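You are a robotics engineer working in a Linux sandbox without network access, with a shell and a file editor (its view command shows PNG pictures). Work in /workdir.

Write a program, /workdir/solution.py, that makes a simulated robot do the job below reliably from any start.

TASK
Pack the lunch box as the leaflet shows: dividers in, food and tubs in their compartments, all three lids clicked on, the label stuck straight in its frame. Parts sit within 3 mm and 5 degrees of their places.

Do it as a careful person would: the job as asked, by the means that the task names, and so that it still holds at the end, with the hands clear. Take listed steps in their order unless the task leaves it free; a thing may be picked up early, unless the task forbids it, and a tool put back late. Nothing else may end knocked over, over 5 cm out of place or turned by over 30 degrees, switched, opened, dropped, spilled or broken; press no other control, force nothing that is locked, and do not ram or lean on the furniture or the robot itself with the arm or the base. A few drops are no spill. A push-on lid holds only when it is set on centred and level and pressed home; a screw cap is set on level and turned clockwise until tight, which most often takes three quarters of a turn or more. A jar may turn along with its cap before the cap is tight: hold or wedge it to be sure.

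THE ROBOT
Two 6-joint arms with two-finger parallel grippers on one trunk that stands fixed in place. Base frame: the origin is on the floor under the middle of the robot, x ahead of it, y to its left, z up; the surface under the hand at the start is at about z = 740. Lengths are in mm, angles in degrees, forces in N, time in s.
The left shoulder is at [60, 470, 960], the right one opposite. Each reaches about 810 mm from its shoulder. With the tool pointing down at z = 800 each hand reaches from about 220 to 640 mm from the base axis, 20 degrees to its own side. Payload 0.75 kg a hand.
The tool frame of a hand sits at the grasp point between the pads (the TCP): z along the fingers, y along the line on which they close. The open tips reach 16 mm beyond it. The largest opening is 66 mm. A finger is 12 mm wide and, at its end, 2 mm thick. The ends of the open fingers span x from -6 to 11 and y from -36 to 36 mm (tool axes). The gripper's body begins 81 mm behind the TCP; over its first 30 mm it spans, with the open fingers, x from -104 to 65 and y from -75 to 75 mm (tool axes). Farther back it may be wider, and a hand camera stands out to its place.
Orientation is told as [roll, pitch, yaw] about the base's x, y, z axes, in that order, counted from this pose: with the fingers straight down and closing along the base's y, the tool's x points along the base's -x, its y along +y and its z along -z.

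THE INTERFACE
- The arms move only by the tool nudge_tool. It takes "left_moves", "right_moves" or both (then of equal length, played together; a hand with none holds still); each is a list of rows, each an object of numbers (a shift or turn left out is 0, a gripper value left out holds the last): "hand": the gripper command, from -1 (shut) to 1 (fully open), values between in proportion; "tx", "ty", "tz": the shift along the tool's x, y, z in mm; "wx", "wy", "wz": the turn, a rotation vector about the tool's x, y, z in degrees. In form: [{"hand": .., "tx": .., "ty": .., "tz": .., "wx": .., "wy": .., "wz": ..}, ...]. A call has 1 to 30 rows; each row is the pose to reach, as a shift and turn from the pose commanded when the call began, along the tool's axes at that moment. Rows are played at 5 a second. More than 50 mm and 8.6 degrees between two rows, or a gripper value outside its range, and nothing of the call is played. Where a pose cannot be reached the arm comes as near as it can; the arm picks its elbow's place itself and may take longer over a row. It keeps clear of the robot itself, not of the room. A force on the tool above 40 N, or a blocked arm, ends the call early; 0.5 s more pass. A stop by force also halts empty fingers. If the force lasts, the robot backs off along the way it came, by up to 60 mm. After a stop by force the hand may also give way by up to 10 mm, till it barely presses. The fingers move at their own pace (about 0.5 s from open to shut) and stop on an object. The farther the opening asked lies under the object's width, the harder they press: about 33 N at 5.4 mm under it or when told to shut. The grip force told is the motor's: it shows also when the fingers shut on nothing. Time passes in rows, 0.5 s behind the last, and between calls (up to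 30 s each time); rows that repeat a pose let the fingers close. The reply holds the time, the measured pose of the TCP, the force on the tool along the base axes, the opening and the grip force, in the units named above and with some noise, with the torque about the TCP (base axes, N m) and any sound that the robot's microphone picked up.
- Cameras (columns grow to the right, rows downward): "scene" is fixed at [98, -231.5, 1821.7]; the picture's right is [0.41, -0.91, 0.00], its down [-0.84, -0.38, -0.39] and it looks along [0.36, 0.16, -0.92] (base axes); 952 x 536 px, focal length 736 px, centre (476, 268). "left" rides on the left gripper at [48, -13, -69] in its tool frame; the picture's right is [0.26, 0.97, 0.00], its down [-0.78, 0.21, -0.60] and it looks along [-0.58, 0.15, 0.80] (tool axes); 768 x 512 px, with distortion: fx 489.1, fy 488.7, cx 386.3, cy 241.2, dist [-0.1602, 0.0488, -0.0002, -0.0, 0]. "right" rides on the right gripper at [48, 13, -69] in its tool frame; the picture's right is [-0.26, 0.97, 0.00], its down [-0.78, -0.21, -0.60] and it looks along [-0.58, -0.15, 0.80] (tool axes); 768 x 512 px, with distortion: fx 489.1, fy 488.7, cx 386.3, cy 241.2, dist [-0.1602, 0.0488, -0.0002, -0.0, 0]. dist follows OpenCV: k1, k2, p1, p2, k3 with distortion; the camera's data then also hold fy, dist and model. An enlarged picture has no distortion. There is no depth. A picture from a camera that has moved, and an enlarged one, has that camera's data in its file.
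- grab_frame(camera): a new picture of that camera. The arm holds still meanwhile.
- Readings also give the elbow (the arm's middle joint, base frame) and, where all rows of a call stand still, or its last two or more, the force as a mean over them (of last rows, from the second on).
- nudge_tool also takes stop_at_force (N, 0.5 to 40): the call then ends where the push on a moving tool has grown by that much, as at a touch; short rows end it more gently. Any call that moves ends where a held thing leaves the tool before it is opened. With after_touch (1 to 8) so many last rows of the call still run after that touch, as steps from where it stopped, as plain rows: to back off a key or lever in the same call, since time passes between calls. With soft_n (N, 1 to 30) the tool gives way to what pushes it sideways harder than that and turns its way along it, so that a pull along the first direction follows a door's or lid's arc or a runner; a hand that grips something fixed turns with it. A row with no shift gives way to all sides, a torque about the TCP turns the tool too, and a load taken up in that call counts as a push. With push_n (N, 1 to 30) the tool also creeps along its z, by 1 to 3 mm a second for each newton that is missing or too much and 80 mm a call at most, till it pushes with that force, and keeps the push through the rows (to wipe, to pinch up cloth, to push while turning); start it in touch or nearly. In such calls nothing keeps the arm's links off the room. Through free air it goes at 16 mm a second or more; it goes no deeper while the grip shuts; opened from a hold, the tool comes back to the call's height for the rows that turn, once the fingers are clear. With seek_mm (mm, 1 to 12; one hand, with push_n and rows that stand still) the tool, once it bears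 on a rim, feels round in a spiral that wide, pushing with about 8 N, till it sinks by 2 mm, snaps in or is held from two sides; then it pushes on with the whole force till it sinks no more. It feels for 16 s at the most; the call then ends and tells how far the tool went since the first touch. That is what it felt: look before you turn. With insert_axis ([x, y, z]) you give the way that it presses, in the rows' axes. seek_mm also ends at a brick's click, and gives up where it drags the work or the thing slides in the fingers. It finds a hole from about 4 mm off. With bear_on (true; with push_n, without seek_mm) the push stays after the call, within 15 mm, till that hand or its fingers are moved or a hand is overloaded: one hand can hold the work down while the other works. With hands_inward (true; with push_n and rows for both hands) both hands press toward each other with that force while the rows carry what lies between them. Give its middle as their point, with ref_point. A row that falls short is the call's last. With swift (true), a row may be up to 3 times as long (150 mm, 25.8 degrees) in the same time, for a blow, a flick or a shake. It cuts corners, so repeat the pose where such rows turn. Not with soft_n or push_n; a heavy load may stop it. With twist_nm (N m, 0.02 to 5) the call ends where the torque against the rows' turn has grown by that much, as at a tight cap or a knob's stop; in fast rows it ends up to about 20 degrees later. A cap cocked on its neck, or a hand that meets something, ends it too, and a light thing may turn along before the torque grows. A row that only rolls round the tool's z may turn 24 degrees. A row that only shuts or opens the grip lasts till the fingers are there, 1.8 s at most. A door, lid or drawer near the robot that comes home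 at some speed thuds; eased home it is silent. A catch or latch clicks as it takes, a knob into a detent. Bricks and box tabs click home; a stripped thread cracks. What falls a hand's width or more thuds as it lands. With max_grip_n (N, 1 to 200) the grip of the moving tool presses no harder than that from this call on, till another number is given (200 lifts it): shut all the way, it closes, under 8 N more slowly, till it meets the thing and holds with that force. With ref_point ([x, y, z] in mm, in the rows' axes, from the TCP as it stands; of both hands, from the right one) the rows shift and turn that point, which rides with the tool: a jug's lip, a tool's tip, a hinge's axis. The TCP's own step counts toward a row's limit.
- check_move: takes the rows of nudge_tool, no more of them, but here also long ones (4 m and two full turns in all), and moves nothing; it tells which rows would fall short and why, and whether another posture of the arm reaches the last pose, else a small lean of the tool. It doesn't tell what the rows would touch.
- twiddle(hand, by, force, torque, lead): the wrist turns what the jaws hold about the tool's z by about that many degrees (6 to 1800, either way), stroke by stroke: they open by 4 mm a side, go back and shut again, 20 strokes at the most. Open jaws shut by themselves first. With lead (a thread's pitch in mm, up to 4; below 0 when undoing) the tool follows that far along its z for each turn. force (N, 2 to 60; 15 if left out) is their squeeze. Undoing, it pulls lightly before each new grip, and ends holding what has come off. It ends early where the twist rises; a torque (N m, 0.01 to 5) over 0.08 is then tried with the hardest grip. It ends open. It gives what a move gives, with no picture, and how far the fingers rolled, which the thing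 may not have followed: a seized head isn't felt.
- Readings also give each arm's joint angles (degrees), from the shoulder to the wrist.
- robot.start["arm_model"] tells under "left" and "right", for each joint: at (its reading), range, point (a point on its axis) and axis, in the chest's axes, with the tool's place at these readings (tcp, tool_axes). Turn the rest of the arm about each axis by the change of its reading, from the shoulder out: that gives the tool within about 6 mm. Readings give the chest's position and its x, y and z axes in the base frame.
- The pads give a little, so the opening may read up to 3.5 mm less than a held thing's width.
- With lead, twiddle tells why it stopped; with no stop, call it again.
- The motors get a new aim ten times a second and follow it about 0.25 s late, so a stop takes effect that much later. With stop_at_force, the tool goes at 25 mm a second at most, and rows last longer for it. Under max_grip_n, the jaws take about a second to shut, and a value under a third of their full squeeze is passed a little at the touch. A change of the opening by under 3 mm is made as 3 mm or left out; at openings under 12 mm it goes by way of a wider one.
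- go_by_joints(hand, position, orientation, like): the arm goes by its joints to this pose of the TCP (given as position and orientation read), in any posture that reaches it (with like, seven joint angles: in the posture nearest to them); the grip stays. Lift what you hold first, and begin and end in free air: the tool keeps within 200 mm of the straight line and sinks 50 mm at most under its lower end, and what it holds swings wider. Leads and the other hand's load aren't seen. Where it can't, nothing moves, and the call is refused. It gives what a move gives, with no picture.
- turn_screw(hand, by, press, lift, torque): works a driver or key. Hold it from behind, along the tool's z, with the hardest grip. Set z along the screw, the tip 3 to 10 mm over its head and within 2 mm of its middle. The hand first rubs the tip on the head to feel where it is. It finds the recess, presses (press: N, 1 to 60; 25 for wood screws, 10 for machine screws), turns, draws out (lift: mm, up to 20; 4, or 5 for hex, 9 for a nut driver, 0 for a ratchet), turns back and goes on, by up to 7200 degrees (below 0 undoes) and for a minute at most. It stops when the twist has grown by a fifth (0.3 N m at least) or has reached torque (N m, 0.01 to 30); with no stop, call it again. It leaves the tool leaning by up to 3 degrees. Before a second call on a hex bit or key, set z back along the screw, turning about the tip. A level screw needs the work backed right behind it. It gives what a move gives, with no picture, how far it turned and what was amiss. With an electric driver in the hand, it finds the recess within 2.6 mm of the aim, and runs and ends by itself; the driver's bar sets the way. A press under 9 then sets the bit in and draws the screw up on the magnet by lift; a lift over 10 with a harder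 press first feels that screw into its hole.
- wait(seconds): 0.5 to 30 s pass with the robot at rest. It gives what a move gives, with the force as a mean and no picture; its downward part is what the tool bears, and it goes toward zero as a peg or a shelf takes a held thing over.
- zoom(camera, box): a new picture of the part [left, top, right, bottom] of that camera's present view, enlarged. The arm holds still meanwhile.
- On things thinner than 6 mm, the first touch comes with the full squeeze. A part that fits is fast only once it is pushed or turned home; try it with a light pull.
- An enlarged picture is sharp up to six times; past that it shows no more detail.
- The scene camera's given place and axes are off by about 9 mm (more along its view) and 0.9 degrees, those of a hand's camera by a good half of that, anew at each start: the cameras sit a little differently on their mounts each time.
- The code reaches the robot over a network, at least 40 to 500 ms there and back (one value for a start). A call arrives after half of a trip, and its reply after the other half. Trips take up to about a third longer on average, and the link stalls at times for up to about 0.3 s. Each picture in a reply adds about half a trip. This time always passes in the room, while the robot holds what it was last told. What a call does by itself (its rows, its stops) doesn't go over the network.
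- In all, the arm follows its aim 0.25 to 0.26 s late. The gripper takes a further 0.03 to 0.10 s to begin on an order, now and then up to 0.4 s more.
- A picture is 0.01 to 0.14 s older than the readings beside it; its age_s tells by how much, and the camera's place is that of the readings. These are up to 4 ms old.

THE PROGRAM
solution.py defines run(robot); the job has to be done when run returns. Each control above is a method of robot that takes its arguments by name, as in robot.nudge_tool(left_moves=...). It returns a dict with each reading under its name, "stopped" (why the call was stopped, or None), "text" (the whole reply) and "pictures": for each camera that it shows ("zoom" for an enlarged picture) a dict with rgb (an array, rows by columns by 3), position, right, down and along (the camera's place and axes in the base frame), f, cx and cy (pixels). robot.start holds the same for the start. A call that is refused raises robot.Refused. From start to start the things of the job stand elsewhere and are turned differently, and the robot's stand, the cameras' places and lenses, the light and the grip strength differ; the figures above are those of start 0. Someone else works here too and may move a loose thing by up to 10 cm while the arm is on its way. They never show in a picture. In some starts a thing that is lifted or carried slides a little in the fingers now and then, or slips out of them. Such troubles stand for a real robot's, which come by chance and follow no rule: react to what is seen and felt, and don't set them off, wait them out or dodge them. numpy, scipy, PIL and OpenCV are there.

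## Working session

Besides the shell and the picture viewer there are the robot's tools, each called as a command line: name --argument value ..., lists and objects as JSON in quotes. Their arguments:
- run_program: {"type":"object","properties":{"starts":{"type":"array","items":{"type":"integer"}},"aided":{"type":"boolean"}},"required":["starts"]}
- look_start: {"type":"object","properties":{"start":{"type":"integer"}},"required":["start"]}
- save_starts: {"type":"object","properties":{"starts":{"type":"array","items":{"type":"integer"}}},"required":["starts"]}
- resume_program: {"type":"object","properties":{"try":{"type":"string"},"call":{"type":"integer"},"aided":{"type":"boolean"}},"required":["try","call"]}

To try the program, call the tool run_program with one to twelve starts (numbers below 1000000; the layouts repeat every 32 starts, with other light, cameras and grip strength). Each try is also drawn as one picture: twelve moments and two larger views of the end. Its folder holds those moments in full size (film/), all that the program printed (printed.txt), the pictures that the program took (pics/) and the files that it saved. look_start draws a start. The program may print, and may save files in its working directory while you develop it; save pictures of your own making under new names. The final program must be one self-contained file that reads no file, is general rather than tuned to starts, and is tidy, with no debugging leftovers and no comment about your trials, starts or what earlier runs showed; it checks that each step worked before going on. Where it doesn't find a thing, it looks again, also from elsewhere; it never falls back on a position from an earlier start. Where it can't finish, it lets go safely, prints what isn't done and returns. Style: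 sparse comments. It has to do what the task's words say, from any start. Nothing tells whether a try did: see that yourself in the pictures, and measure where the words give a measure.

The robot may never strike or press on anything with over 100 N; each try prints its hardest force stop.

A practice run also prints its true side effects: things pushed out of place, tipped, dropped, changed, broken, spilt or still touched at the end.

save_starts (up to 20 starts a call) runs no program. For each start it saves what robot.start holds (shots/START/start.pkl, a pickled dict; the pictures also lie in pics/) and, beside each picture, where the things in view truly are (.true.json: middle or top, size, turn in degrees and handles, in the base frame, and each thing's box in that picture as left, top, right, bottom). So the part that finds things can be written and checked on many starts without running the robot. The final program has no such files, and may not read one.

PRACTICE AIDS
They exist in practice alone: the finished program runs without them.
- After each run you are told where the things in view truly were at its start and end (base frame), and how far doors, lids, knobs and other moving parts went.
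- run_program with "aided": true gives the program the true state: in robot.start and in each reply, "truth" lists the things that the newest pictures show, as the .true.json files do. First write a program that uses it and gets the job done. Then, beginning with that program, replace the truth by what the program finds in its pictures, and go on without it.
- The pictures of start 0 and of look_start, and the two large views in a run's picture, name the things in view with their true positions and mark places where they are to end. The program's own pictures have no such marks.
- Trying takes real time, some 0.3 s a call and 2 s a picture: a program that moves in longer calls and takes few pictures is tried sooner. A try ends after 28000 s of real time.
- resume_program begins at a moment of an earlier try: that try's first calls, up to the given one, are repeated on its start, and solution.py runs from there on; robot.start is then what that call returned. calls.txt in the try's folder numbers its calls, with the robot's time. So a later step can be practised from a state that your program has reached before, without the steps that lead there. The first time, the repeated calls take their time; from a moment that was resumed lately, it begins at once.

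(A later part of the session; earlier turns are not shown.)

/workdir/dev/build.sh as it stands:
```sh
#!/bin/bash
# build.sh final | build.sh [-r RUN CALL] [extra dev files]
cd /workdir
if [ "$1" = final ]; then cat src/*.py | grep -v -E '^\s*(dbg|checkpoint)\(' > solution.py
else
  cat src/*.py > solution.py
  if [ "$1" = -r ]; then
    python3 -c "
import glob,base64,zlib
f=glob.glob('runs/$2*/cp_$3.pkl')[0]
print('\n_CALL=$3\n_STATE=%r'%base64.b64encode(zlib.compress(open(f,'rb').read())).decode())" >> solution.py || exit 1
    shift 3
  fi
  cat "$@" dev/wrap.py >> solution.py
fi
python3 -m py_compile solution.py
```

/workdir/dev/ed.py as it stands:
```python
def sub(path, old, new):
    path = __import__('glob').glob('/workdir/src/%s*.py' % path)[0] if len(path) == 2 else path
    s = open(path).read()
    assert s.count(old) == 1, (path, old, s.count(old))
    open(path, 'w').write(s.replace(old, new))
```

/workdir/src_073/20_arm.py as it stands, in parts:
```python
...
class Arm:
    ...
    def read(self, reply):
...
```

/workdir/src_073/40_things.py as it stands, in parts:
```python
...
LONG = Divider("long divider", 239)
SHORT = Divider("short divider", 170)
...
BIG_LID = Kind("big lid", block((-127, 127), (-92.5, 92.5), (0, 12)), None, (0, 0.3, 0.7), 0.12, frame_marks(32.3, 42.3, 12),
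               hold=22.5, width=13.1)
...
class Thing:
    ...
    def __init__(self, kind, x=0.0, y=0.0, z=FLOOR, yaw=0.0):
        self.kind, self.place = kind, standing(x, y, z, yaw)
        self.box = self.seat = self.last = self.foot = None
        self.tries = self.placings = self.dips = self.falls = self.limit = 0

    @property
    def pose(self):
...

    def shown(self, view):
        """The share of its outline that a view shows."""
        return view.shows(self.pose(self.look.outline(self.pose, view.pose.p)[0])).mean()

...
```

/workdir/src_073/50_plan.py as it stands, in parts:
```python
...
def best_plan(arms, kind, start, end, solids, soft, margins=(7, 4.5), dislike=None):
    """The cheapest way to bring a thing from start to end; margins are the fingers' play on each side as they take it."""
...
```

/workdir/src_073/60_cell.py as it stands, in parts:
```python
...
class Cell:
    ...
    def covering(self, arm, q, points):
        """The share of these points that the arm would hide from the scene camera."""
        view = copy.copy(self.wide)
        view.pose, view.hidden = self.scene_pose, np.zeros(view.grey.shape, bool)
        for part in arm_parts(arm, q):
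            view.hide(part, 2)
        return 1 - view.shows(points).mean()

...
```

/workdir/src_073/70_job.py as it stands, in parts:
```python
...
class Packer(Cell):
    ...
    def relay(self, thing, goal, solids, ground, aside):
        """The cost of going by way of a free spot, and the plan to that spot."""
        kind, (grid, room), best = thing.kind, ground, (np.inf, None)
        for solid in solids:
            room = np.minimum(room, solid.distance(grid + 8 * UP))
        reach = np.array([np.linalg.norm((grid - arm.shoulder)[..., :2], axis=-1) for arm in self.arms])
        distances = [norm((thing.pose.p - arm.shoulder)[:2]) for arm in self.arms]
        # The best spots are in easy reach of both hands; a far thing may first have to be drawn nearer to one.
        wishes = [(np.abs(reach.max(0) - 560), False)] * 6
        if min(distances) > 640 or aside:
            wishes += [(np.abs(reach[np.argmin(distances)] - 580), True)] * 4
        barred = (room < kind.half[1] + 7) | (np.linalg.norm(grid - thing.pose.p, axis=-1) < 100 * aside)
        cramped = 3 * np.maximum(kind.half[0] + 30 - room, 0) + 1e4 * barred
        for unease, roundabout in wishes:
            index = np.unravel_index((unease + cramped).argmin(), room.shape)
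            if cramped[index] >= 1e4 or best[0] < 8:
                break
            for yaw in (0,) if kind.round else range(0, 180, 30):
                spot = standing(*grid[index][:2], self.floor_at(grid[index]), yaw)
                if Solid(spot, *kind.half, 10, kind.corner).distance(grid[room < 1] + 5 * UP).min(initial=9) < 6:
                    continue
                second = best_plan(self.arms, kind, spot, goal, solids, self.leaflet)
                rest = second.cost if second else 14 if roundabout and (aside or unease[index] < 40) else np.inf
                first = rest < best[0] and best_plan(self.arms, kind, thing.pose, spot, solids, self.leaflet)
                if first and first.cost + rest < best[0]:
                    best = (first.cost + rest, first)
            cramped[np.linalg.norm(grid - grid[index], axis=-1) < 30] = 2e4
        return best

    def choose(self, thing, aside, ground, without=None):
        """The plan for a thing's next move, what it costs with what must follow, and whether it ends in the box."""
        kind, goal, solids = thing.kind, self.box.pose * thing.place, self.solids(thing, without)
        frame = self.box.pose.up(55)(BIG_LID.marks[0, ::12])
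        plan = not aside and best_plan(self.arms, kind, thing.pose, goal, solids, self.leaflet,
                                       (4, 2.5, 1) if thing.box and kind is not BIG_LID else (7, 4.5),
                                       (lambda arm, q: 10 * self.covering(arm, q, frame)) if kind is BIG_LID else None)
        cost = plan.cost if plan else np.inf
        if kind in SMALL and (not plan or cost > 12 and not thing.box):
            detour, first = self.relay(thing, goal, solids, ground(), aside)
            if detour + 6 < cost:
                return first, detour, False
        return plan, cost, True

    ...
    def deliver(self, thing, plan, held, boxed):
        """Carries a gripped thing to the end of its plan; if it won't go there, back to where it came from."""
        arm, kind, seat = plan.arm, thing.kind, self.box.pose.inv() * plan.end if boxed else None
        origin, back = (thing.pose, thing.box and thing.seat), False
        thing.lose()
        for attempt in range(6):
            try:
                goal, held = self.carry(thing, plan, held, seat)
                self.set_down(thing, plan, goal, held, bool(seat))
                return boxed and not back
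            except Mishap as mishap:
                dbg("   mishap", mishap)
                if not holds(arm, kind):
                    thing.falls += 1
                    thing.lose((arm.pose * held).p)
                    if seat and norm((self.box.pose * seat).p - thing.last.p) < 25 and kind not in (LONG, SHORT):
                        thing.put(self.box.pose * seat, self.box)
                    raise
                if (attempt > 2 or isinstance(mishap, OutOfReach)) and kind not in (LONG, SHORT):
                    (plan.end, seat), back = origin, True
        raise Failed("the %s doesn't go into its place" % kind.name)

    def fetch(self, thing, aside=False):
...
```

```bash
cd /workdir && python3 - <<'EOF'
exec(open('dev/ed.py').read())
sub('40','''        self.tries = self.placings = self.dips = self.falls = self.limit = 0
''','''        self.tries = self.placings = self.dips = self.falls = self.limit = 0
        self.balks = []
''')
sub('40','''    def shown(self, view):
''','''    def dislike(self, arm, q):
        """What speaks against a posture in which it has already failed to go into the box."""
        return sum(15 for other, joints in self.balks if other is arm and np.abs(q - joints).max() < 25)

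    def shown(self, view):
''')
sub('70','''second = best_plan(self.arms, kind, spot, goal, solids, self.leaflet)''','''second = best_plan(self.arms, kind, spot, goal, solids, self.leaflet, dislike=thing.dislike)''')
sub('70','''(lambda arm, q: 10 * self.covering(arm, q, frame)) if kind is BIG_LID else None)''','''(lambda arm, q: 10 * self.covering(arm, q, frame)) if kind is BIG_LID else thing.dislike)''')
sub('70','''                if (attempt > 2 or isinstance(mishap, OutOfReach)) and kind not in (LONG, SHORT):
                    (plan.end, seat), back = origin, True
''','''                if (attempt > 2 or isinstance(mishap, OutOfReach)) and kind not in (LONG, SHORT):
                    thing.balks += [(arm, arm.q)] * (boxed and not back)
                    (plan.end, seat), back = origin, True
''')
EOF
cat dev/wrap.py dev/x_common.py dev/x_all.py; cat src/80_lids.py
```

```text
import pickle as _pickle, sys as _sys, traceback as _tb, time as _time, io as _io, base64 as _b64, zlib as _zlib
np.set_printoptions(precision=2, suppress=True, linewidth=220)
_R = [None]
def dbg(*a):
    print('[%d]' % getattr(_R[0], 'n', 0), *a)
def truth_of(word, near=None):
    ts = [t for t in (getattr(_R[0], 'truth', None) or []) if word in t['name']]
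    if near is not None: ts = sorted(ts, key=lambda t: norm(np.array(t['centre'][:2]) - near[:2]))[:1]
    return [(t['centre'], t['yaw'], t['tilt']) for t in ts]
class _P(_pickle.Pickler):
    def persistent_id(s, o):
        if o is _R[0]: return 'robot'
        if isinstance(o, (type, Kind)):
            for k, v in list(globals().items()):
                if v is o and not k.startswith('_'): return 'g:' + k
        if isinstance(o, np.ndarray) and o.size > 20000: return 'z:' + repr(o.shape)
        if isinstance(o, dict) and 'pictures' in o: return 'reply'
class _U(_pickle.Unpickler):
    def persistent_load(s, i):
        return _R[0] if i == 'robot' else _R[0].start if i == 'reply' else globals()[i[2:]] if i[0] == 'g' else np.zeros(eval(i[2:]), np.uint8)
def checkpoint(state):
    with open('cp_%d.pkl' % _R[0].n, 'wb') as f: _P(f).dump(state)
    print('== checkpoint', _R[0].n, 't', getattr(_R[0], 't', 0))
def restored():
    s = globals().get('_STATE')
    if s: _R[0].n = _CALL
    return s and _U(_io.BytesIO(_zlib.decompress(_b64.b64decode(s)))).load()
class _Log:
    def __init__(s, robot):
        s._r = robot; s.start = robot.start; s.Refused = robot.Refused; s.n = 0; s.truth = robot.start.get('truth'); s.t = 0
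        s._f = open('log.pkl', 'wb'); s._put('start', {}, robot.start)
    def _put(s, name, kw, r):
        r = dict(r); r['pictures'] = {c: {k: v for k, v in p.items() if k != 'rgb'} for c, p in r.get('pictures', {}).items()}
        _pickle.dump((name, kw, r), s._f); s._f.flush()
    def __getattr__(s, name):
        def call(**kw):
            try: r = getattr(s._r, name)(**kw)
            except s.Refused as e: print('   <refused>', name, e, kw if name[0] == 'g' else ''); raise
            s._put(name, kw, r); s.n += 1; s.t = r.get('time_s', s.t)
            if r.get('pictures') and 'truth' in r: s.truth = r['truth']
            if r.get('stopped') or r.get('heard') or 'out of reach' in r['text']:
                print('   <call %d t=%s>' % (s.n, r.get('time_s')), r.get('stopped'), [l for l in r['text'].split('\n') if 'heard' in l or 'out of reach' in l])
            return r
        return call
_glance, _scene = Cell.glance, Cell.scene
def _keep(v):
    with open('views.pkl', 'ab') as f: _pickle.dump((_R[0].n, v.pose.p, v.pose.R, np.packbits(v.hidden), v.white), f)
    return v
Cell.glance = lambda s, *a: _keep(_glance(s, *a))
Cell.scene = lambda s, *a: _keep(_scene(s, *a))
_run = run
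def run(robot):
    out = _sys.stdout; _sys.stdout = open('dev.txt', 'w', buffering=1); t0 = _time.time()
    try:
        _R[0] = _Log(robot); _run(_R[0])
    except Exception:
        _tb.print_exc(file=_sys.stdout); print(_tb.format_exc()[-300:], file=out)
    finally:
        print('real %.0f s, cpu %.0f s, sim %s' % (_time.time() - t0, _time.process_time(), _R[0].t)); _sys.stdout = out
def true_seat(thing):
    b = truth_of('cream lunch'); word = {'rice roll': 'roll', 'tub lid': 'round tub', 'closed tub': ' tub lid'}.get(thing.kind.name, thing.kind.name); t = truth_of(word, thing.pose.p)
    if not b or not t: return ''
    box = standing(*b[0][0][:2], TABLE, b[0][1] + round(wrap(thing.box.pose.yaw - b[0][1]) / 180) * 180)
    box = standing(*box.p, box.yaw + 0.5 * np.clip(wrap(thing.box.pose.yaw - box.yaw), -0.5, 0.5))
    return 'true', (box.inv()(t[0][0]) - thing.place.p - UP * thing.kind.height / 2).round(1), round(wrap(t[0][1] - box.yaw - thing.place.yaw, 180)), t[0][2]
Solid.bevel = 0.0


def boot(robot):
    c = restored()
    if c:
        for a in c.arms:
            a.read(robot.start)
            if not hasattr(a, 'calibrated'): a.calibrated = a.offset
        for t in c.things + [c.box]:
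            t.tries = 0
            for k, v in vars(Thing(LUNCH_BOX)).items():
                if not hasattr(t, k): setattr(t, k, v)
    else:
        c = Job(robot, leaflet()); c.calibrate(); dbg('box', c.box.pose.p, c.box.pose.yaw, truth_of('cream lunch'), [a.white for a in c.arms], c.scene_white)
        c.survey()
        for t in c.things:
            dbg('SURVEY', t.kind.name, t.pose.p, '%.0f' % t.pose.yaw, [x for x in sorted(robot.start.get('truth') or [], key=lambda x: norm(x['centre'][:2] - t.pose.p[:2]))[:1] for x in [(x['name'], t.pose.p[:2] - x['centre'][:2])]])
    return c


def run(robot):
    c = boot(robot)
    try:
        contents = [t for t in c.things if t.kind not in (TUB_LID, BIG_LID, LABEL)]
        if c.box.kind is LUNCH_BOX:
            c.pack(contents)
            for tub in c.of_kind(RADISH, SAUCE): c.cap(tub, contents)
            c.make_room(contents); c.close()
        c.stick()
        print('DONE')
    except (Failed, robot.Refused) as reason:
        print('FAILED', reason); _tb.print_exc(file=_sys.stdout); c.let_go()


# ---------------------------------------------------------------- lids and label

TIP = np.array([2.5, 0.0, 16.2])
# The label bends at its thirds; it is pinched this deep at its near end.
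FOLD, DEPTH = 70 / 3, 10.5
# How far it draws back as it is let go.
SLACK = 0.5


def pinch(turn, flip):
    """The tool's pose about the label's near fold."""
    R = rz(90 + turn) @ np.array([[0.0, 0, 1], [1, 0, 0], [0, 1, 0]]) @ rz(flip)
    return Pose([0, DEPTH - FOLD, 0], R) * Pose(-TIP)


def peeling(label, grip, slope):
    """The opening, and the tool's poses: before the label, round its end, bending that up, gripping it, and lifted."""
    tangent, fold = np.tan(np.radians(slope)), label * Pose([0, FOLD - 35, 0], rx(-slope))
    depth = 8.5 + 4.5 * tangent
    gap = depth * tangent + 10.5
    around = fold * Pose(rx(slope) @ [0, -FOLD, 0] + [0, FOLD + depth - DEPTH, gap / 2 - 4.5]) * grip
    rise = 4.5 * np.hypot(1, tangent) + FOLD * np.sin(max(0, np.radians(slope) - np.arcsin(min(1, gap / 2 / FOLD))))
    return gap, around * Pose([0, 0, -22]), around, around.up(rise), fold * grip, (fold * grip).up(22)


def laying(frame, grip, steep, slope):
    """The tool's pose at which the label's far edge lies on its line and its far third has this slope.

    Below zero that third lies flat and the middle one comes down too.
    """
    far, middle = max(slope, 0), max((steep + 1.9 * slope) / 2.9, 2)
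    return frame * Pose([0, 35, 0] + (rx(-far) + rx(-middle)) @ [0, -FOLD, 0], rx(-steep)) * grip


def level(pose, z):
    return standing(*pose.p[:2], z, pose.yaw)


class Job(Packer):
    def fingertips(self, point):
        """The arm and the tool's pose that best put the shut fingers on a point from above."""
        options = []
        for arm, pitch in itertools.product(self.arms, (0, 10, 20, 30)):
            tool = Pose(point, rz(bearing(point - arm.shoulder)) @ ry(-pitch) @ DOWNWARD) * Pose(-TIP)
            found = reach_cost(arm, tool, 40)
            if found:
                options.append((found[0] + pitch / 4, len(options), arm, tool))
        if not options:
            raise Failed("no hand reaches the place to press")
        return min(options)[2:]

    def poise(self, point):
        arm, tool = self.fingertips(point)
        for _ in range(3):
            try:
                self.travel(arm, tool.up(22), gap=0, level=CARRY + 15)
                arm.go(tool.up(7), speed=40)
                arm.settle(tool.up(7), 1.0, TIP, 1.5, 1.5)
                return arm, tool
            except Mishap as mishap:
                dbg("   mishap", mishap)
                self.park(arm)
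        raise Failed("the %s hand doesn't get to where it has to press" % arm.side)

    def snaps(self):
        return sum(arm.snaps for arm in self.arms)

    def press(self, point, most):
        """Presses harder and harder on a point until something snaps."""
        arm, tool = self.poise(point)
        q, snaps = arm.joints(tool, arm.q, 0.5, 0.0), arm.snaps
        for force in range(0, most + 1, 5):
            start, end = arm.command, arm.pressing(q, TIP, force)
            done = arm.send([start + (end - start) * part for part in (0.4, 0.8, 1.0)])
            dbg("      press", force, tool.to(arm.pose), arm.force)
            if arm.snaps > snaps or not done:
                break
        arm.send([arm.pressing(q, TIP, 0)] * done + [q])
        arm.go(tool.up(20), speed=50)
        self.park(arm)

    def clicked_on(self, lid):
        """Sets a lid on and presses it. Returns whether it was heard to snap."""
        snaps = self.snaps()
        self.fetch(lid)
        view = self.inside_view() if lid.kind is TUB_LID else self.scene(lid.pose.p, 140)
        seen = self.resight(view, lid, 10, 4)
        dbg("   lid lies", seen, lid.place.to(lid.seat), true_seat(lid))
        if lid.miss()[0] < (5 if lid.kind is TUB_LID else 20):
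            self.press(lid.pose(UP * lid.kind.height), 15 if self.snaps() > snaps else 50)
        return self.snaps() > snaps

    def cap(self, tub, contents):
        """Clicks a round lid on a tub; from then on the two are one thing."""
        lid = self.of_kind(TUB_LID)[0]
        for _ in range(5):
            lid.place = tub.seat.up(25.5)
            if self.clicked_on(lid):
                self.things.remove(lid)
                tub.kind, tub.seat = CAPPED_TUB, level(lid.seat, FLOOR)
                tub.limit, tub.placings = 1.6, 0
                self.inspect()
                return self.pack(contents)
            self.fetch(lid, aside=True)
            self.inspect()
            self.pack(contents)
        raise Failed("the lid doesn't click on the %s" % tub.kind.name)

    def make_room(self, contents):
        """Draws the box by its far wall off the robot's platform, if the big lid would meet that."""
        for _ in range(3):
            lack = 13 - PLATFORM.distance(self.box.pose(BIG_LID.hull)).min()
            if lack < 0:
                return
            side = max(np.r_[np.eye(3)[:2], -np.eye(3)[:2]], key=lambda way: self.box.pose.R[0] @ way)
            arm, tool = self.poise(self.box.pose(side * (BOX - 17) + [0, 20 * side[0], BOX[2] - 8]))
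            outward = self.box.pose.R @ side
            arm.go(tool, tool.shifted(outward * (lack + 19)), speed=15, free=False)
            dbg("   drawn", lack, tool.to(arm.pose), arm.force)
            arm.go(arm.pose.shifted(-6 * outward), speed=15)
            self.park(arm)
            self.inspect()
            self.pack(contents)

    def close(self):
        """Clicks the big lid on; from then on the box is known by the lid's frame."""
        lid = self.of_kind(BIG_LID)[0]
        for _ in range(5):
            if self.clicked_on(lid):
                yaw = self.box.pose.yaw
                self.things = self.of_kind(LABEL)
                self.box.kind = CLOSED_BOX
                self.box.put(standing(*lid.pose.p[:2], TABLE, yaw + wrap(lid.pose.yaw - yaw, 180)))
                return
            lid.put(lid.pose.up(TABLE + BOX[2] - 2.5 - lid.pose.p[2]), self.box)
        raise Failed("the big lid doesn't click on")

    def frame(self):
        return self.box.pose.up(CLOSED_BOX.height)

    def label_plan(self, label):
        """The arm, its grip, and how steep the label's end is as it is taken and as it is laid."""
        solids = self.solids(label) + [Solid(standing(0, 0, 0), 2000, 2000, TABLE)]

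        def cost(arm, tools, gap):
            joints = [arm.joints(tool, None, 10, 6) for tool in tools]
            span = min(norm(tool([0, 0, -arm.hand]) - arm.shoulder) for tool in tools)
            if any(q is None for q in joints) or span < 220 or np.ptp(joints, axis=0).max() > 70:
                return np.inf
            points = hand_points(round(gap))
            room = clearance(tools, points[points[:, 2] < -25], solids).min()
            bend = min(abs(q[4]) for q in joints)
            if room < 6 or bend < 11:
                return np.inf
            return max(0, 18 - room) ** 2 / 12 + max(0, 22 - bend) ** 2 / 15 + max(0, 235 - span) / 5 + (joints[0][5] / 150) ** 4

        options = []
        for arm, turn, flip in itertools.product(self.arms, (0, -12, 12, -24, 24), (180, 0)):
            grip = pinch(turn, flip)
            takes = [(cost(arm, poses, gap) + ((slope - 25) / 14) ** 2, slope) for slope in range(15, 56, 5)
                     for gap, *poses in [peeling(label.pose, grip, slope)]]
            lays = [(cost(arm, [laying(self.frame(), grip, steep, slope) for slope in (steep, -90)], 8)
                     + ((steep - 55 - flip / 30) / 14) ** 2, steep) for steep in range(55, 86, 5)]
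            options.append((min(takes)[0] + min(lays)[0] + (turn / 12) ** 2, len(options), arm, grip, min(takes)[1], min(lays)[1]))
        dbg("label plan", min(options)[:2], min(options)[4:])
        if min(options)[0] == np.inf:
            raise Failed("the label can't be brought to its frame")
        return min(options)[2:]

    def peel(self, label, arm, grip, slope):
        gap, before = peeling(label.pose, grip, slope)[:2]
        self.travel(arm, before, gap=gap, level=CARRY + 30)
        pose, fitting, visible = fit_pose(LABEL, label.pose, [self.glance(arm)], [4, 4, 3, 0.5, 0.5, 2], 9.0)
        dbg("   label", label.pose.to(pose), "fit %.2f vis %.2f" % (fitting, visible), truth_of("label"))
        if fitting < 0.6 or visible < 0.25:
            raise Mishap("the label isn't where it was")
        _, before, around, bending, gripping, lifted = peeling(pose, grip, slope)
        arm.go(before, around * Pose([0, 0, -7]), speed=30)
        arm.settle(around * Pose([0, 0, -7]), 1.5, TIP, 1.5, 1.5)
        arm.go(around, bending, gripping, speed=25, free=False)
        dbg("   pinch", gripping.to(arm.pose), arm.width, self.glance(arm) and truth_of("label"))
        arm.set_gap(0, slack=False)
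        dbg("   pinched", gripping.to(arm.pose), arm.width, self.glance(arm) and truth_of("label"))
        arm.go(lifted, speed=20, free=False)

    def frame_seen(self, view, frame):
        """The frame's pose by its thin lines, near the given one, or None."""
        lines, top = view.ridges(6, frame.p), Pose(UP * CLOSED_BOX.height)
        box = frame * top.inv()
        # One edge of a line is easily taken for the other, so the fit starts from all sides.
        guesses = [box * Pose([x, y, 0]) for x, y in ((0, 0), (-2.5, 0), (2.5, 0), (0, -2.5), (0, 2.5))]
        guesses += [pose for _, pose in search(lines, CLOSED_BOX, box.p, 12, box.p[2], box.yaw, 3, True)[:1]]
        fits = [fit_pose(CLOSED_BOX, guess, [lines], [2, 2, 0.5, 0.02, 0.02, 2], 2.5, guess * top) for guess in guesses]
        box, fitting, visible = max(fits, key=lambda fit: fit[1] - 0.015 * norm(fit[0].p - box.p))
        dbg("      frame", (frame.inv() * box * top).p, "%.1f fit %.2f vis %.2f" % ((frame.inv() * box).yaw, fitting, visible))
        return box * top if fitting > 0.45 and visible > 0.1 else None

    def label_miss(self, view, frame, slope):
        """Where the label would come to lie, in the frame's axes, by its red band."""
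        edge = Pose([0, BAND.half[1], 0])
        tilted = Pose(R=rx(-slope)) * edge.inv()
        band = frame * Pose([0, 35, 0]) * tilted
        for _, pose in search(view, BAND, band.p, 18, band.p[2], band.yaw, 12)[:2]:
            line = frame * level(frame.inv() * pose * edge, 0)
            band, fitting, visible = fit_pose(BAND, line * tilted, [view], [4, 4, 0.4, 5 if slope else 1, 1, 5], 4.0, line)
            miss = level(frame.inv() * band * edge, 0) * Pose([0, -35, 0])
            dbg("      band", miss.p, "%.1f tilt %.0f fit %.2f vis %.2f" % (miss.yaw, band.tilt, fitting, visible), truth_of("label"), truth_of("cream"))
            if fitting > 0.6 and visible > 0.4:
                return miss
        raise Mishap("the label isn't seen over its frame")

    def steer(self, arm, grip, steep, frame, creep):
        """Steers the label while only its far edge touches. Returns the frame, the frame to aim at and the true grip."""
        aim, slope, height = frame, max(20, steep - 40), frame.p[2]
        arm.go(laying(aim, grip, steep, steep), speed=25)
        for step in range(8):
            tool, lifted = (laying(aim, grip, steep, angle) for angle in (slope, steep))
            arm.go(tool, speed=25)
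            arm.settle(tool, 0.7 if step else 2.0, TIP, 1.2, 0.8)
            view, before = self.glance(arm), frame
            frame = self.frame_seen(view, level(frame, height)) or frame
            miss = self.label_miss(view, frame, slope).shifted([0, creep, 0])
            # What the label is off along its length comes of how deep it is gripped.
            aim = level(arm.pose * tool.inv() * aim, frame.p[2]) * miss.inv()
            deeper = np.array([0, (frame.inv() * aim).p[1], 0])
            aim, grip = aim * Pose(-deeper), grip.shifted(deeper)
            if slope < 18 and norm(miss.p) < 1.1 and abs(miss.yaw) < 1.7:
                break
            # If the box has come along, the glue has taken hold.
            if step and norm((frame.p - before.p)[:2]) > 1.5:
                arm.go(lifted.up(2), speed=20, free=False)
            slope = 14
        return level(frame, height), aim, grip

    def lay(self, label, arm, grip, steep):
        """Lowers the label into its frame and lets go if it lies right; else peels it off again."""
        frame, creep, grip = self.frame(), 0.0, grip.shifted([0, -3.5, 0])
        for landing in range(6):
            self.travel(arm, laying(frame, grip, steep, steep).up(12), label,
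                        (Pose([0, FOLD - 35, 0]) * grip).inv(), level=CARRY + 30 * (landing == 0))
            frame = self.frame_seen(self.glance(arm), level(frame, self.frame().p[2]))
            if not frame:
                raise Mishap("the frame isn't where it was")
            frame, aim, grip = self.steer(arm, grip, steep, frame, creep)
            tools = [laying(aim, grip, steep, slope) for slope in (steep, 14, 6, 0, -12, -90)]
            arm.go(*tools[2:], speed=15, free=False)
            view = self.glance(arm)
            frame = self.frame_seen(view, frame) or frame
            miss = self.label_miss(view, frame, 0).shifted([0, -SLACK, 0])
            if max(norm(miss.p) / 3, abs(miss.yaw) / 5) > 0.5 + 0.12 * min(landing, 4):
                creep += 0.7 * miss.p[1]
                arm.go(*tools[-2::-1], speed=15, free=False)
            elif self.stays(arm, tools[-1], frame):
                self.box.put(level(frame, TABLE))
                return label.put(self.frame(), self.box)
        raise Mishap("the label doesn't come to lie straight")

    def stays(self, arm, tool, frame):
        """Lets go of the label and returns whether it stays on the lid; if it clings to a finger, grips it again."""
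        arm.set_gap(8, slack=False)
        away = tool.shifted(frame.R @ [0, -9, 0]) * Pose([0, 0, -12])
        arm.go(away, speed=15)
        arm.go(away.up(20), speed=20)
        view = self.glance(arm)
        try:
            if norm(self.label_miss(view, self.frame_seen(view, frame) or frame, 0).p) < 7:
                return True
        except Mishap:
            pass
        arm.set_gap(0)
        return False

    def rub_down(self):
        spots = [self.frame()([x, y, 0]) for y in (FOLD, 0, -FOLD) for x in (-12, 12)]
        arm, first = self.poise(spots[0])
        commands = []
        for spot in spots:
            tool = first.shifted(spot - spots[0])
            above, q = (arm.joints(tool.up(height), arm.q, 0.5, 0.0) for height in (8, 0))
            commands += [above] * 2 + [arm.pressing(q, TIP, force) for force in (0, 6, 10, 10, 10, 0)] + [above]
        arm.send(commands)
        arm.go(tool.up(25), speed=50)
        self.park(arm)

    def stick(self):
        label, peeled = self.of_kind(LABEL)[0], False
        for _ in range(4):
            checkpoint(self)
            try:
                self.track_box()
                peeled = peeled and not self.resight(self.scene(label.pose.p, 90), label, 14, 4)
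                if not peeled:
                    self.update(label)
                    arm, grip, slope, steep = self.label_plan(label)
                    self.peel(label, arm, grip, slope)
                    peeled = True
                self.lay(label, arm, grip, steep)
                break
            except Mishap as mishap:
                dbg("   mishap", mishap)
                self.park(self.right)
                self.park(self.left)
        else:
            raise Failed("the label isn't on the lid")
        self.rub_down()
        view = self.track_box()
        miss = self.label_miss(view, self.frame_seen(view, self.frame()) or self.frame(), 0)
        if norm(miss.p) > 3 or abs(miss.yaw) > 5:
            raise Failed("the label doesn't lie straight in its frame")

    def undone(self):
        return [thing.kind.name for thing in self.things
                if thing.kind in (TUB_LID, BIG_LID, LABEL) or thing.miss()[0] > 3 or thing.miss()[1] > 5]

    def let_go(self):
        """Sets down whatever a hand still holds and takes the hands away."""
        for arm in self.arms:
            try:
                if arm.gap == 0 and arm.width > 0.8:
                    arm.go(arm.pose.up(TABLE + 8 - arm.pose(TIP)[2]), speed=25, free=False, stop_at_force=8)
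                    arm.set_gap(min(OPENING, arm.width + 12))
                self.park(arm)
            except (Failed, self.robot.Refused):
                continue

    def run(self):
        contents = [thing for thing in self.things if thing.kind not in (TUB_LID, BIG_LID, LABEL)]
        self.calibrate()
        self.survey()
        self.pack(contents)
        for tub in self.of_kind(RADISH, SAUCE):
            self.cap(tub, contents)
        self.make_room(contents)
        self.close()
        self.stick()


def leaflet():
    """The things in the order of packing. X runs along the box to the right, Y to the back."""
    return [Thing(LONG), Thing(SHORT, -40, yaw=90), Thing(SHORT, 40, yaw=90),
            Thing(CROQUETTE, -80, 43), Thing(RIB, 0, 43),
            Thing(BITE, 61, 61.5), Thing(BITE, 100, 61.5), Thing(BITE, 80.5, 25),
            Thing(ROLL, -80, -63), Thing(ROLL, -80, -23),
            Thing(RADISH, 0, -43), Thing(SAUCE, 80, -43), Thing(TUB_LID), Thing(TUB_LID),
            Thing(BIG_LID, z=BOX[2] - SKIRT), Thing(LABEL)]


def run(robot):
    job = Job(robot, leaflet())
    try:
        job.run()
        print("The lunch box is packed, closed and labelled.")
    except Exception as reason:
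        print("Not finished: %s. Still to do: %s." % (reason, ", ".join(job.undone())))
        job.let_go()
```

```bash
cd /workdir && dev/build.sh -r 073_start115 364 dev/x_common.py dev/x_all.py
```

```text
(no output)
```

resume_program --try "runs/073_start115" --call 364 --aided true

```text
start 115: the program ran to its end; ended at 2385 s after 695 calls; force stops 0; side effects: none; picture: runs/074_start115/film.png
truly, at the start (base frame, mm): cream lunch box middle [345.0, -5.0, 765.0], turned 90.0 degrees; long divider middle [565.0, 4.0, 766.0], turned -90.0 degrees; short divider middle [495.0, 4.0, 766.0], turned -90.0 degrees; short divider middle [530.0, 4.0, 766.0], turned -90.0 degrees; small croquette middle [315.0, 397.0, 759.0], turned -83.0 degrees; glazed rib middle [327.0, 297.0, 758.0], turned -83.0 degrees; rice roll slice middle [338.0, 203.0, 755.0], turned -83.0 degrees; rice roll slice middle [263.0, 194.0, 755.0], turned -83.0 degrees; chicken bite middle [237.0, 392.0, 758.0], turned -83.0 degrees; chicken bite middle [245.0, 325.0, 758.0], turned -83.0 degrees; chicken bite middle [253.0, 259.0, 758.0], turned -83.0 degrees; radish tub middle [520.0, 464.0, 755.0], turned 89.0 degrees; sauce tub middle [440.0, 283.0, 755.0], turned -99.0 degrees; lunch box label middle [467.0, -235.0, 815.0], turned -75.0 degrees; round tub lid middle [526.0, 183.0, 745.0], turned 85.0 degrees; round tub lid middle [695.0, 310.0, 745.0], turned 130.0 degrees
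truly, at the end (base frame, mm): cream lunch box middle [334.0, -15.0, 765.0], turned 89.0 degrees; long divider middle [334.0, -15.0, 764.0], turned -91.0 degrees; short divider middle [335.0, 26.0, 764.0], turned 179.0 degrees; short divider middle [333.0, -55.0, 764.0], turned -1.0 degrees; small croquette middle [379.0, 66.0, 759.0], turned -90.0 degrees; glazed rib middle [377.0, -17.0, 758.0], turned -91.0 degrees; rice roll slice middle [273.0, 67.0, 755.0], turned -101.0 degrees; rice roll slice middle [312.0, 66.0, 755.0], turned -82.0 degrees; chicken bite middle [357.0, -95.0, 758.0], turned 9.0 degrees; chicken bite middle [394.0, -116.0, 758.0], turned 129.0 degrees; chicken bite middle [393.0, -77.0, 758.0], turned -174.0 degrees; radish tub middle [292.0, -14.0, 759.0], turned 27.0 degrees; sauce tub middle [288.0, -92.0, 759.0], turned -147.0 degrees; lunch box label middle [334.0, -15.0, 793.0], turned -92.0 degrees; round tub lid middle [292.0, -14.0, 773.0], turned 54.0 degrees; round tub lid middle [288.0, -92.0, 773.0], turned 97.0 degrees
```

```bash
cd /workdir && grep -E 'boxed cost|relay cost|mishap|DONE|FAILED|real ' runs/074_start115/dev.txt | cut -c1-110 | head -40
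```

```text
[368] chicken bite left boxed cost 26.1 lean 41 [ 400.06 -110.53  744.  ] [ 51.46  31.82 120.22 -15.51  66.54 
[386]    mishap the left hand met something on its way down
[388]    mishap the left hand met something on its way down
[390]    mishap the left hand met something on its way down
[392]    mishap the left hand met something on its way down
[404] chicken bite left boxed cost 26.9 lean 30 [ 400.31 -110.3   744.  ] [ 47.71  25.03 126.41 -12.97  55.97 
[453] chicken bite right boxed cost 16.5 lean 23 [ 400.17 -114.55  744.  ] [ 52.93  36.67  97.47 -29.65  35.86
[485] chicken bite left boxed cost 36.6 lean 16 [363.71 -95.17 744.  ] [  13.17   10.6   146.5    18.31   35.1
[496]    mishap the left hand was stopped on its way
[496]    mishap the left hand was stopped on its way
[514] chicken bite left boxed cost 36.6 lean 16 [363.74 -95.21 744.  ] [  13.59   10.41  146.88   18.55   34.8
[560] chicken bite right boxed cost 14.0 lean 0 [362.78 -90.31 744.  ] [49.81 40.39 85.06  2.89 54.27 50.48] [
[589] rice roll left boxed cost 1.4 lean 0 [276.68  71.29 744.  ] [ 43.02  27.29 112.83   1.58  38.66  57.59] 
[641] rice roll left boxed cost 1.4 lean 0 [316.69  70.78 744.  ] [ 53.03  22.23 122.91   1.49  33.65  52.68] 
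[683] radish tub left boxed cost 1.2 lean 0 [295.72  -8.98 744.  ] [-0.07 37.17 92.47  1.87 49.19 14.31] [63.2
[718] croquette left boxed cost 10.7 lean 0 [382.67  69.97 744.  ] [ 51.11  46.07  74.3    1.55  58.41 -42.01]
[752] sauce tub left boxed cost 7.8 lean 10 [294.76 -89.01 744.  ] [ 23.94  27.43 111.59   8.43  30.58 -27.01]
[784] tub lid left boxed cost 3.7 lean 0 [296.01  -9.28 769.5 ] [ 31.46  53.44  63.01   1.67  62.32 -74.04] [ 
[852] tub lid left boxed cost 17.0 lean 20 [295.75 -89.46 769.5 ] [13.39 64.35 43.    2.32 51.45 -2.39] [69.42
[921] closed tub right boxed cost 5.0 lean 0 [294.57 -88.97 744.  ] [57.08 33.84 95.01  2.96 50.79 12.7 ] [57.
[953] big lid right boxed cost 1.2 lean 0 [338.57  -9.52 781.5 ] [ 22.44  10.22 145.14   3.21  24.64  22.3 ] [
DONE
real 1584 s, cpu 449 s, sim 2384.5
```

```bash
cd /workdir && dev/ev.sh 074_start115 484 532 'XXXX' 200 | head -70; sed -n 20,112p src/60_cell.py
```

```text
[484]       traced chicken bite [234.5  393.05 744.  ] 0.0 fit 1.00 vis 1.00 like 0.97 [([237.0, 392.0, 758.0], -83.0, 0)]
[485] chicken bite left boxed cost 36.6 lean 16 [363.71 -95.17 744.  ] [  13.17   10.6   146.5    18.31   35.12 -105.87] [62.19 63.48 40.64 -2.32 59.52 63.88]
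[486]       way [ 0.49  1.37 -2.31 -0.24  0.    0.24]
[487]       came [ 0.84 -0.83  1.5   0.1  -0.13  0.16]
[488]       traced chicken bite [234.34 392.96 744.  ] 0.0 fit 1.00 vis 1.00 like 0.94 [([237.0, 392.0, 758.0], -83.0, 0)]
[488]    spot [-0.16 -0.09  0.  ]
[490]       lower [ 0.34  0.71  0.88 -0.08 -0.16 -0.06] [0.7 0.6 2.7]
[495]    grip [ 1.21  0.18  1.52  0.21  0.49 -1.07] width 31.3 force 3.7
   <call 496 t=1282.4> stopped in row 3 (left hand): the held thing left the tool; the commanded pose is now the measured one []
[496]       way [-179.25  362.05  -56.32   -6.25    7.97  -79.46]
[496]    mishap the left hand was stopped on its way
[496]    mishap the left hand was stopped on its way
[499]       sight box [339.22 -14.56 740.  ] -90.3 score 1 fit 1.00 vis 1.00 [([341.0, -15.0, 765.0], 90.0, 0)]
[500]       way [-1.33 -0.94 -4.26 -0.32  0.8   0.06]
[501]       came [ 0.78 -0.69 -3.33 -0.65  0.09 -0.1 ]
[503]    above [ 0.34 -0.19 -0.1   0.03  0.08  0.04]
[503]    lies long divider 0.96 0 0 [-0.15  0.  ] ('true', array([0., 0., 0.]), 0, 0)
[503]    lies short divider 0.85 0 0 [0.   0.59] ('true', array([ 0. , -0.1,  0. ]), 0, 0)
[503]    lies short divider 0.87 0 0 [-0.   -0.34] ('true', array([ 0. , -0.9,  0. ]), 0, 0)
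[503]       traced croquette [382.21  63.96 744.  ] -91.0 fit 0.99 vis 0.61 like 0.95 [([384.0, 64.0, 759.0], -90.0, 0)]
[503]    lies croquette True [ 1.23 -0.47] -0.6 ('true', array([ 0.9, -0.2,  0.8]), 0, 0)
[503]       traced rib [382.59 -15.71 744.  ] -89.6 fit 1.00 vis 0.50 like 0.90 [([384.0, -16.0, 758.0], -90.0, 0)]
[503]    lies rib True [0.89 0.38] 0.8 ('true', array([ 0.9,  0. , -0.4]), 0, 0)
[503]       traced chicken bite [400.64 -75.75 744.  ] 0.0 fit 0.88 vis 0.55 like 0.91 [([402.0, -75.0, 758.0], -173.0, 0)]
[503]    lies chicken bite True [-0.17  0.29] 0.0 ('true', array([-1.2, -0.3,  0.5]), -83, 0)
[503]       traced chicken bite [ 400.8  -114.49  744.  ] 0.0 fit 0.96 vis 0.54 like 0.94 [([402.0, -114.0, 758.0], 130.0, 0)]
[503]    lies chicken bite True [-0.44  0.68] -60.0 ('true', array([-1.2, -0.2,  0.5]), 40, 0)
== checkpoint 503 t 1304.6
[504]       came [-0.63  0.97 -2.13  0.27  0.08  0.04]
[507]       came [-0.17  2.05  0.27  0.21  0.01  0.36]
[509]       traced chicken bite [231.99 391.48 740.  ] 0.0 fit 1.00 vis 1.00 like 0.93 [([235.0, 391.0, 758.0], -95.0, 0)]
[510]       came [ 1.14  0.71 -0.1   0.54  0.23  0.23]
[512]       traced chicken bite [232.26 391.84 744.  ] 0.0 fit 1.00 vis 1.00 like 0.95 [([235.0, 391.0, 758.0], -95.0, 0)]
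[513]       foot [ 0.  0. -1.] 0.000 504
[513] LOOK [232.26 391.84 744.  ] [([235.0, 391.0, 758.0], -95.0, 0)] None
[514] chicken bite left boxed cost 36.6 lean 16 [363.74 -95.21 744.  ] [  13.59   10.41  146.88   18.55   34.89 -105.69] [62.19 63.5  40.61 -2.32 59.54 63.88]
[515]       way [-0.16  2.2   0.16 -0.1   0.1   0.24]
[516]       came [ 1.99  1.21  1.82  0.12 -0.03 -0.26]
[517]       traced chicken bite [231.71 391.55 744.  ] -0.0 fit 1.00 vis 1.00 like 0.94 [([235.0, 391.0, 758.0], -95.0, 0)]
[517]    spot [-0.55 -0.28  0.  ]
[519]       lower [ 0.77  0.84  1.88 -0.05 -0.07  0.13] [0.5 0.3 2.7]
[522]    grip [-1.37 -0.75 -0.06  0.38  0.84 -0.35] width 31.9 force 3.0
[523]       way [ -1.01   2.52 -15.1    1.81   0.84  -0.36]
[524]       came [  0.99   2.39 -10.77   1.18  -0.05   0.2 ]
[525]       sight box [339.29 -14.36 740.  ] -90.3 score 1 fit 0.99 vis 0.56 [([341.0, -15.0, 765.0], 90.0, 0)]
[526]    trim [ 0.05 -0.08 -0.37  0.02 -0.07 -0.03] 55 58
[526]    in hand [-1.11 -0.2   0.24  0.   -0.   -0.  ] fit 0.89 vis 0.53 [365.95 -91.9  792.36] 104.7 1.1 [([367.0, -95.0, 806.0], 9.0, 2)]
[530]       lower [-1.39 -2.32 -0.84  0.    0.07 -0.14] [-0.9 -1.1  1.9]
[531]       lower [-1.89  0.41 -1.54  0.29  0.19 -0.26] [ 0.5 -0.4  2.1]
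[532]       lower [-0.98  0.65 -0.65  0.29  0.08  0.2 ] [-2.1  4.1  2.6]
        self.scene_white = np.ones(3)
        self.wide = View(robot.start["pictures"]["scene"], self.scene_pose)
        self.home = self.tray = None
        self.box = Thing(LUNCH_BOX)
        self.fixtures, self.leaflet = [], []

    def of_kind(self, *kinds):
        return [thing for thing in self.things if thing.kind in kinds]

    def solids(self, *without):
        solids = self.fixtures + [PLATFORM]
        if self.box.kind is CLOSED_BOX:
            solids += [solid_of(CLOSED_BOX, self.box.pose)]
            solids += [Solid(self.box.pose * Pose([x, 0, CLOSED_BOX.height]), 7, 38, 16) for x in HANDLES]
        elif self.box.pose:
            solids += walls(self.box.pose, *BOX, 3)
        if self.tray:
            solids += walls(self.tray, *TRAY, 5)
        return solids + [solid_of(thing.kind, thing.pose) for thing in self.things if thing.pose and thing not in without]

    def route(self, arm, start, end, points, load):
        """A way by the joints that keeps these points of the tool clear of everything."""
        solids = self.solids(load) + [Solid(standing(0, 0, 0), 2000, 2000, TABLE)]
        if self.box.pose:
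            solids.append(solid_of(LUNCH_BOX, self.box.pose))
        needed = clearance([arm.forward(start), arm.forward(end)], points, solids, 22.0).min() - 2
        for lift in (0, 1.5, 3, 5, 8, 12, 18, 26):
            path = arm.arc(start, end, lift)
            between = [(p + q) / 2 for p, q in zip([start] + path, path)]
            if clearance([arm.forward(q) for q in path + between], points, solids).min() >= needed:
                break
        return path

    def aloft(self, arm, q, points, level):
        """The posture above q in which these points of the tool clear a level, drawn in as far as that takes."""
        pose = arm.forward(q)
        rise = level - pose(points)[:, 2].min()
        if rise < 3:
            return q
        inward = unit((arm.shoulder - pose.p) * [1, 1, 0])
        for back in range(0, 200, 3):
            high = arm.joints(pose.up(rise).shifted(inward * back), q, 2, 1)
            if high is not None:
                return high
        raise Failed("the %s hand can't rise" % arm.side)

    def upright(self, arm, start, via, end):
        """A straight way between two postures, by way of a third if that lies off it."""
        a, b, c = (arm.forward(q) for q in (start, via, end))
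        if norm(np.cross(b.p - a.p, unit(c.p - a.p))) < 1:
            return arm.line(c, 95, start)
        return arm.line(b, 95, start) + arm.line(c, 95, via)

    def travel(self, arm, goal, load=None, held=None, gap=None, level=CARRY):
        """Rises, goes by the joints and comes down on a pose or posture; held is the load's pose in tool axes."""
        end = arm.joints(goal, None, 1, 1) if isinstance(goal, Pose) else goal
        if end is None:
            raise OutOfReach(arm)
        points = hand_points(round(max(arm.gap, arm.width, gap or 0)))
        if load:
            points = np.vstack([points, held(surface(load.kind))])
        (clear, first), (ready, last) = ((self.aloft(arm, q, points, CARRY), self.aloft(arm, q, points, level))
                                         for q in (arm.q, end))
        rise, way = self.upright(arm, arm.q, clear, first), self.route(arm, first, last, points, load)
        far = [q for q in way if norm(arm.forward(q).p - arm.forward(last).p) > 110]
        done = True
        # Rows are relative, so a long way ends well off its aim unless its last part starts from new readings.
        if len(far) > 4 and goal is not end:
            done = arm.track(rise + self.route(arm, first, far[-1], points, load), gap)
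            dbg("      way", arm.forward(far[-1]).to(arm.pose))
            rise, way = [], self.route(arm, arm.q, last, points, load)
        descent = self.upright(arm, last, ready, end) if last is not end else []
        if not (done and arm.track(rise + way + descent, gap)) or norm(arm.pose.p - arm.forward(end).p) > 30:
            raise Mishap("the %s hand was stopped on its way" % arm.side)
        dbg("      came", arm.forward(end).to(arm.pose)) if goal is not end else 0

    def box_area(self):
        return (self.box.pose.p, 105 + 35 * np.abs(self.box.pose.R[:2, 0])) if self.box.pose else BOX_AREA

    def park(self, arm, *area):
        """Takes an arm to a near rest in which it leaves an area, or else the box, in the scene camera's sight."""
        arm.offset, points = arm.calibrated, spread(*(area or self.box_area()))
        posture = min(RESTS, key=lambda q: self.covering(arm, q, points) + np.abs(q - arm.q)[:2] @ [1e-4, 3e-4] + 0.02 * (q[1] > 0))
        for _ in range(3):
            if np.abs(arm.q - posture).max() < 4:
                return
            try:
                self.travel(arm, posture, level=CARRY + 15)
            except Mishap as mishap:
                dbg("   mishap", mishap)
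                continue

    def masked(self, view, own=None):
```

```bash
cd /workdir && cp -r src src_074 && dev/build.sh dev/x_common.py dev/x_all.py && cat dev/sum.sh && cat dev/score.py
```

```text
#!/bin/bash
# sum.sh RUN : troubles of each start
for d in /workdir/runs/$(printf %03d $1)_*; do echo "== $(basename $d)"; grep -E "mishap|FAILED|DONE|<call.*(stopped|reach)|refused|Error|MISSING|^real" $d/dev.txt | cut -c1-${2:-130}; done
exec(open('/workdir/dev/lib.py').read())
import re
W={'long divider':[(0,0)],'short divider':[(-40,0),(40,0)],'small croquette':[(-80,43)],'glazed rib':[(0,43)],'chicken bite':[(61,61.5),(100,61.5),(80.5,25)],
 'rice roll slice':[(-80,-63),(-80,-23)],'radish tub':[(0,-43)],'sauce tub':[(80,-43)],'round tub lid':[(0,-43),(80,-43)],'lunch box label':[(0,0)]}
def score(T):
    b=[t for t in T if 'cream' in t['name']][0]; ins=[t for t in T if t['name'] in W]
    def errs(yaw,c):
        B=standing(*c,0,yaw); out=[]
        for t in ins:
            p=B.inv()(t['centre'])[:2]; e=min((p-w for w in np.array(W[t['name']],float)),key=norm); out.append(e)
        return np.array(out)
    yaw=min((b['yaw'],b['yaw']+180),key=lambda y:np.abs(errs(y,b['centre'][:2])).sum())
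    ys=[wrap(t['yaw']-yaw,90) for t in ins if 'divider' in t['name']]+[0,0]; yaw+=np.clip(np.mean(ys),-.5,.5)
    E=errs(yaw,b['centre'][:2]); txt=[]
    for t,e in zip(ins,E):
        a=wrap(t['yaw']-yaw,90) if any(w in t['name'] for w in('croq','rib','label','divider')) else 0
        if norm(e)>2.0 or abs(a)>3 or t.get('tilt',0)>2 or 'label' in t['name']: txt.append('%s %.1f(%.1f,%.1f) a%.0f t%s z%d'%(t['name'].split()[-1],norm(e),*e,a,t.get('tilt'),t['centre'][2]))
    return len(ins),txt
if __name__=='__main__':
  for d in sorted(glob.glob('/workdir/runs/%03d_*'%int(sys.argv[1]))):
    n=os.path.basename(d); txt=open(d+'/dev.txt').read()
    if 'DONE' not in txt: print(n,'not done'); continue
    T=[r['truth'] for _,_,r in load(n) if r.get('truth') and r['pictures']][-1]
    print(n,'landings',len(re.findall(r'\]       band .* tilt [0-4] ',txt))-1,*score(T))
```

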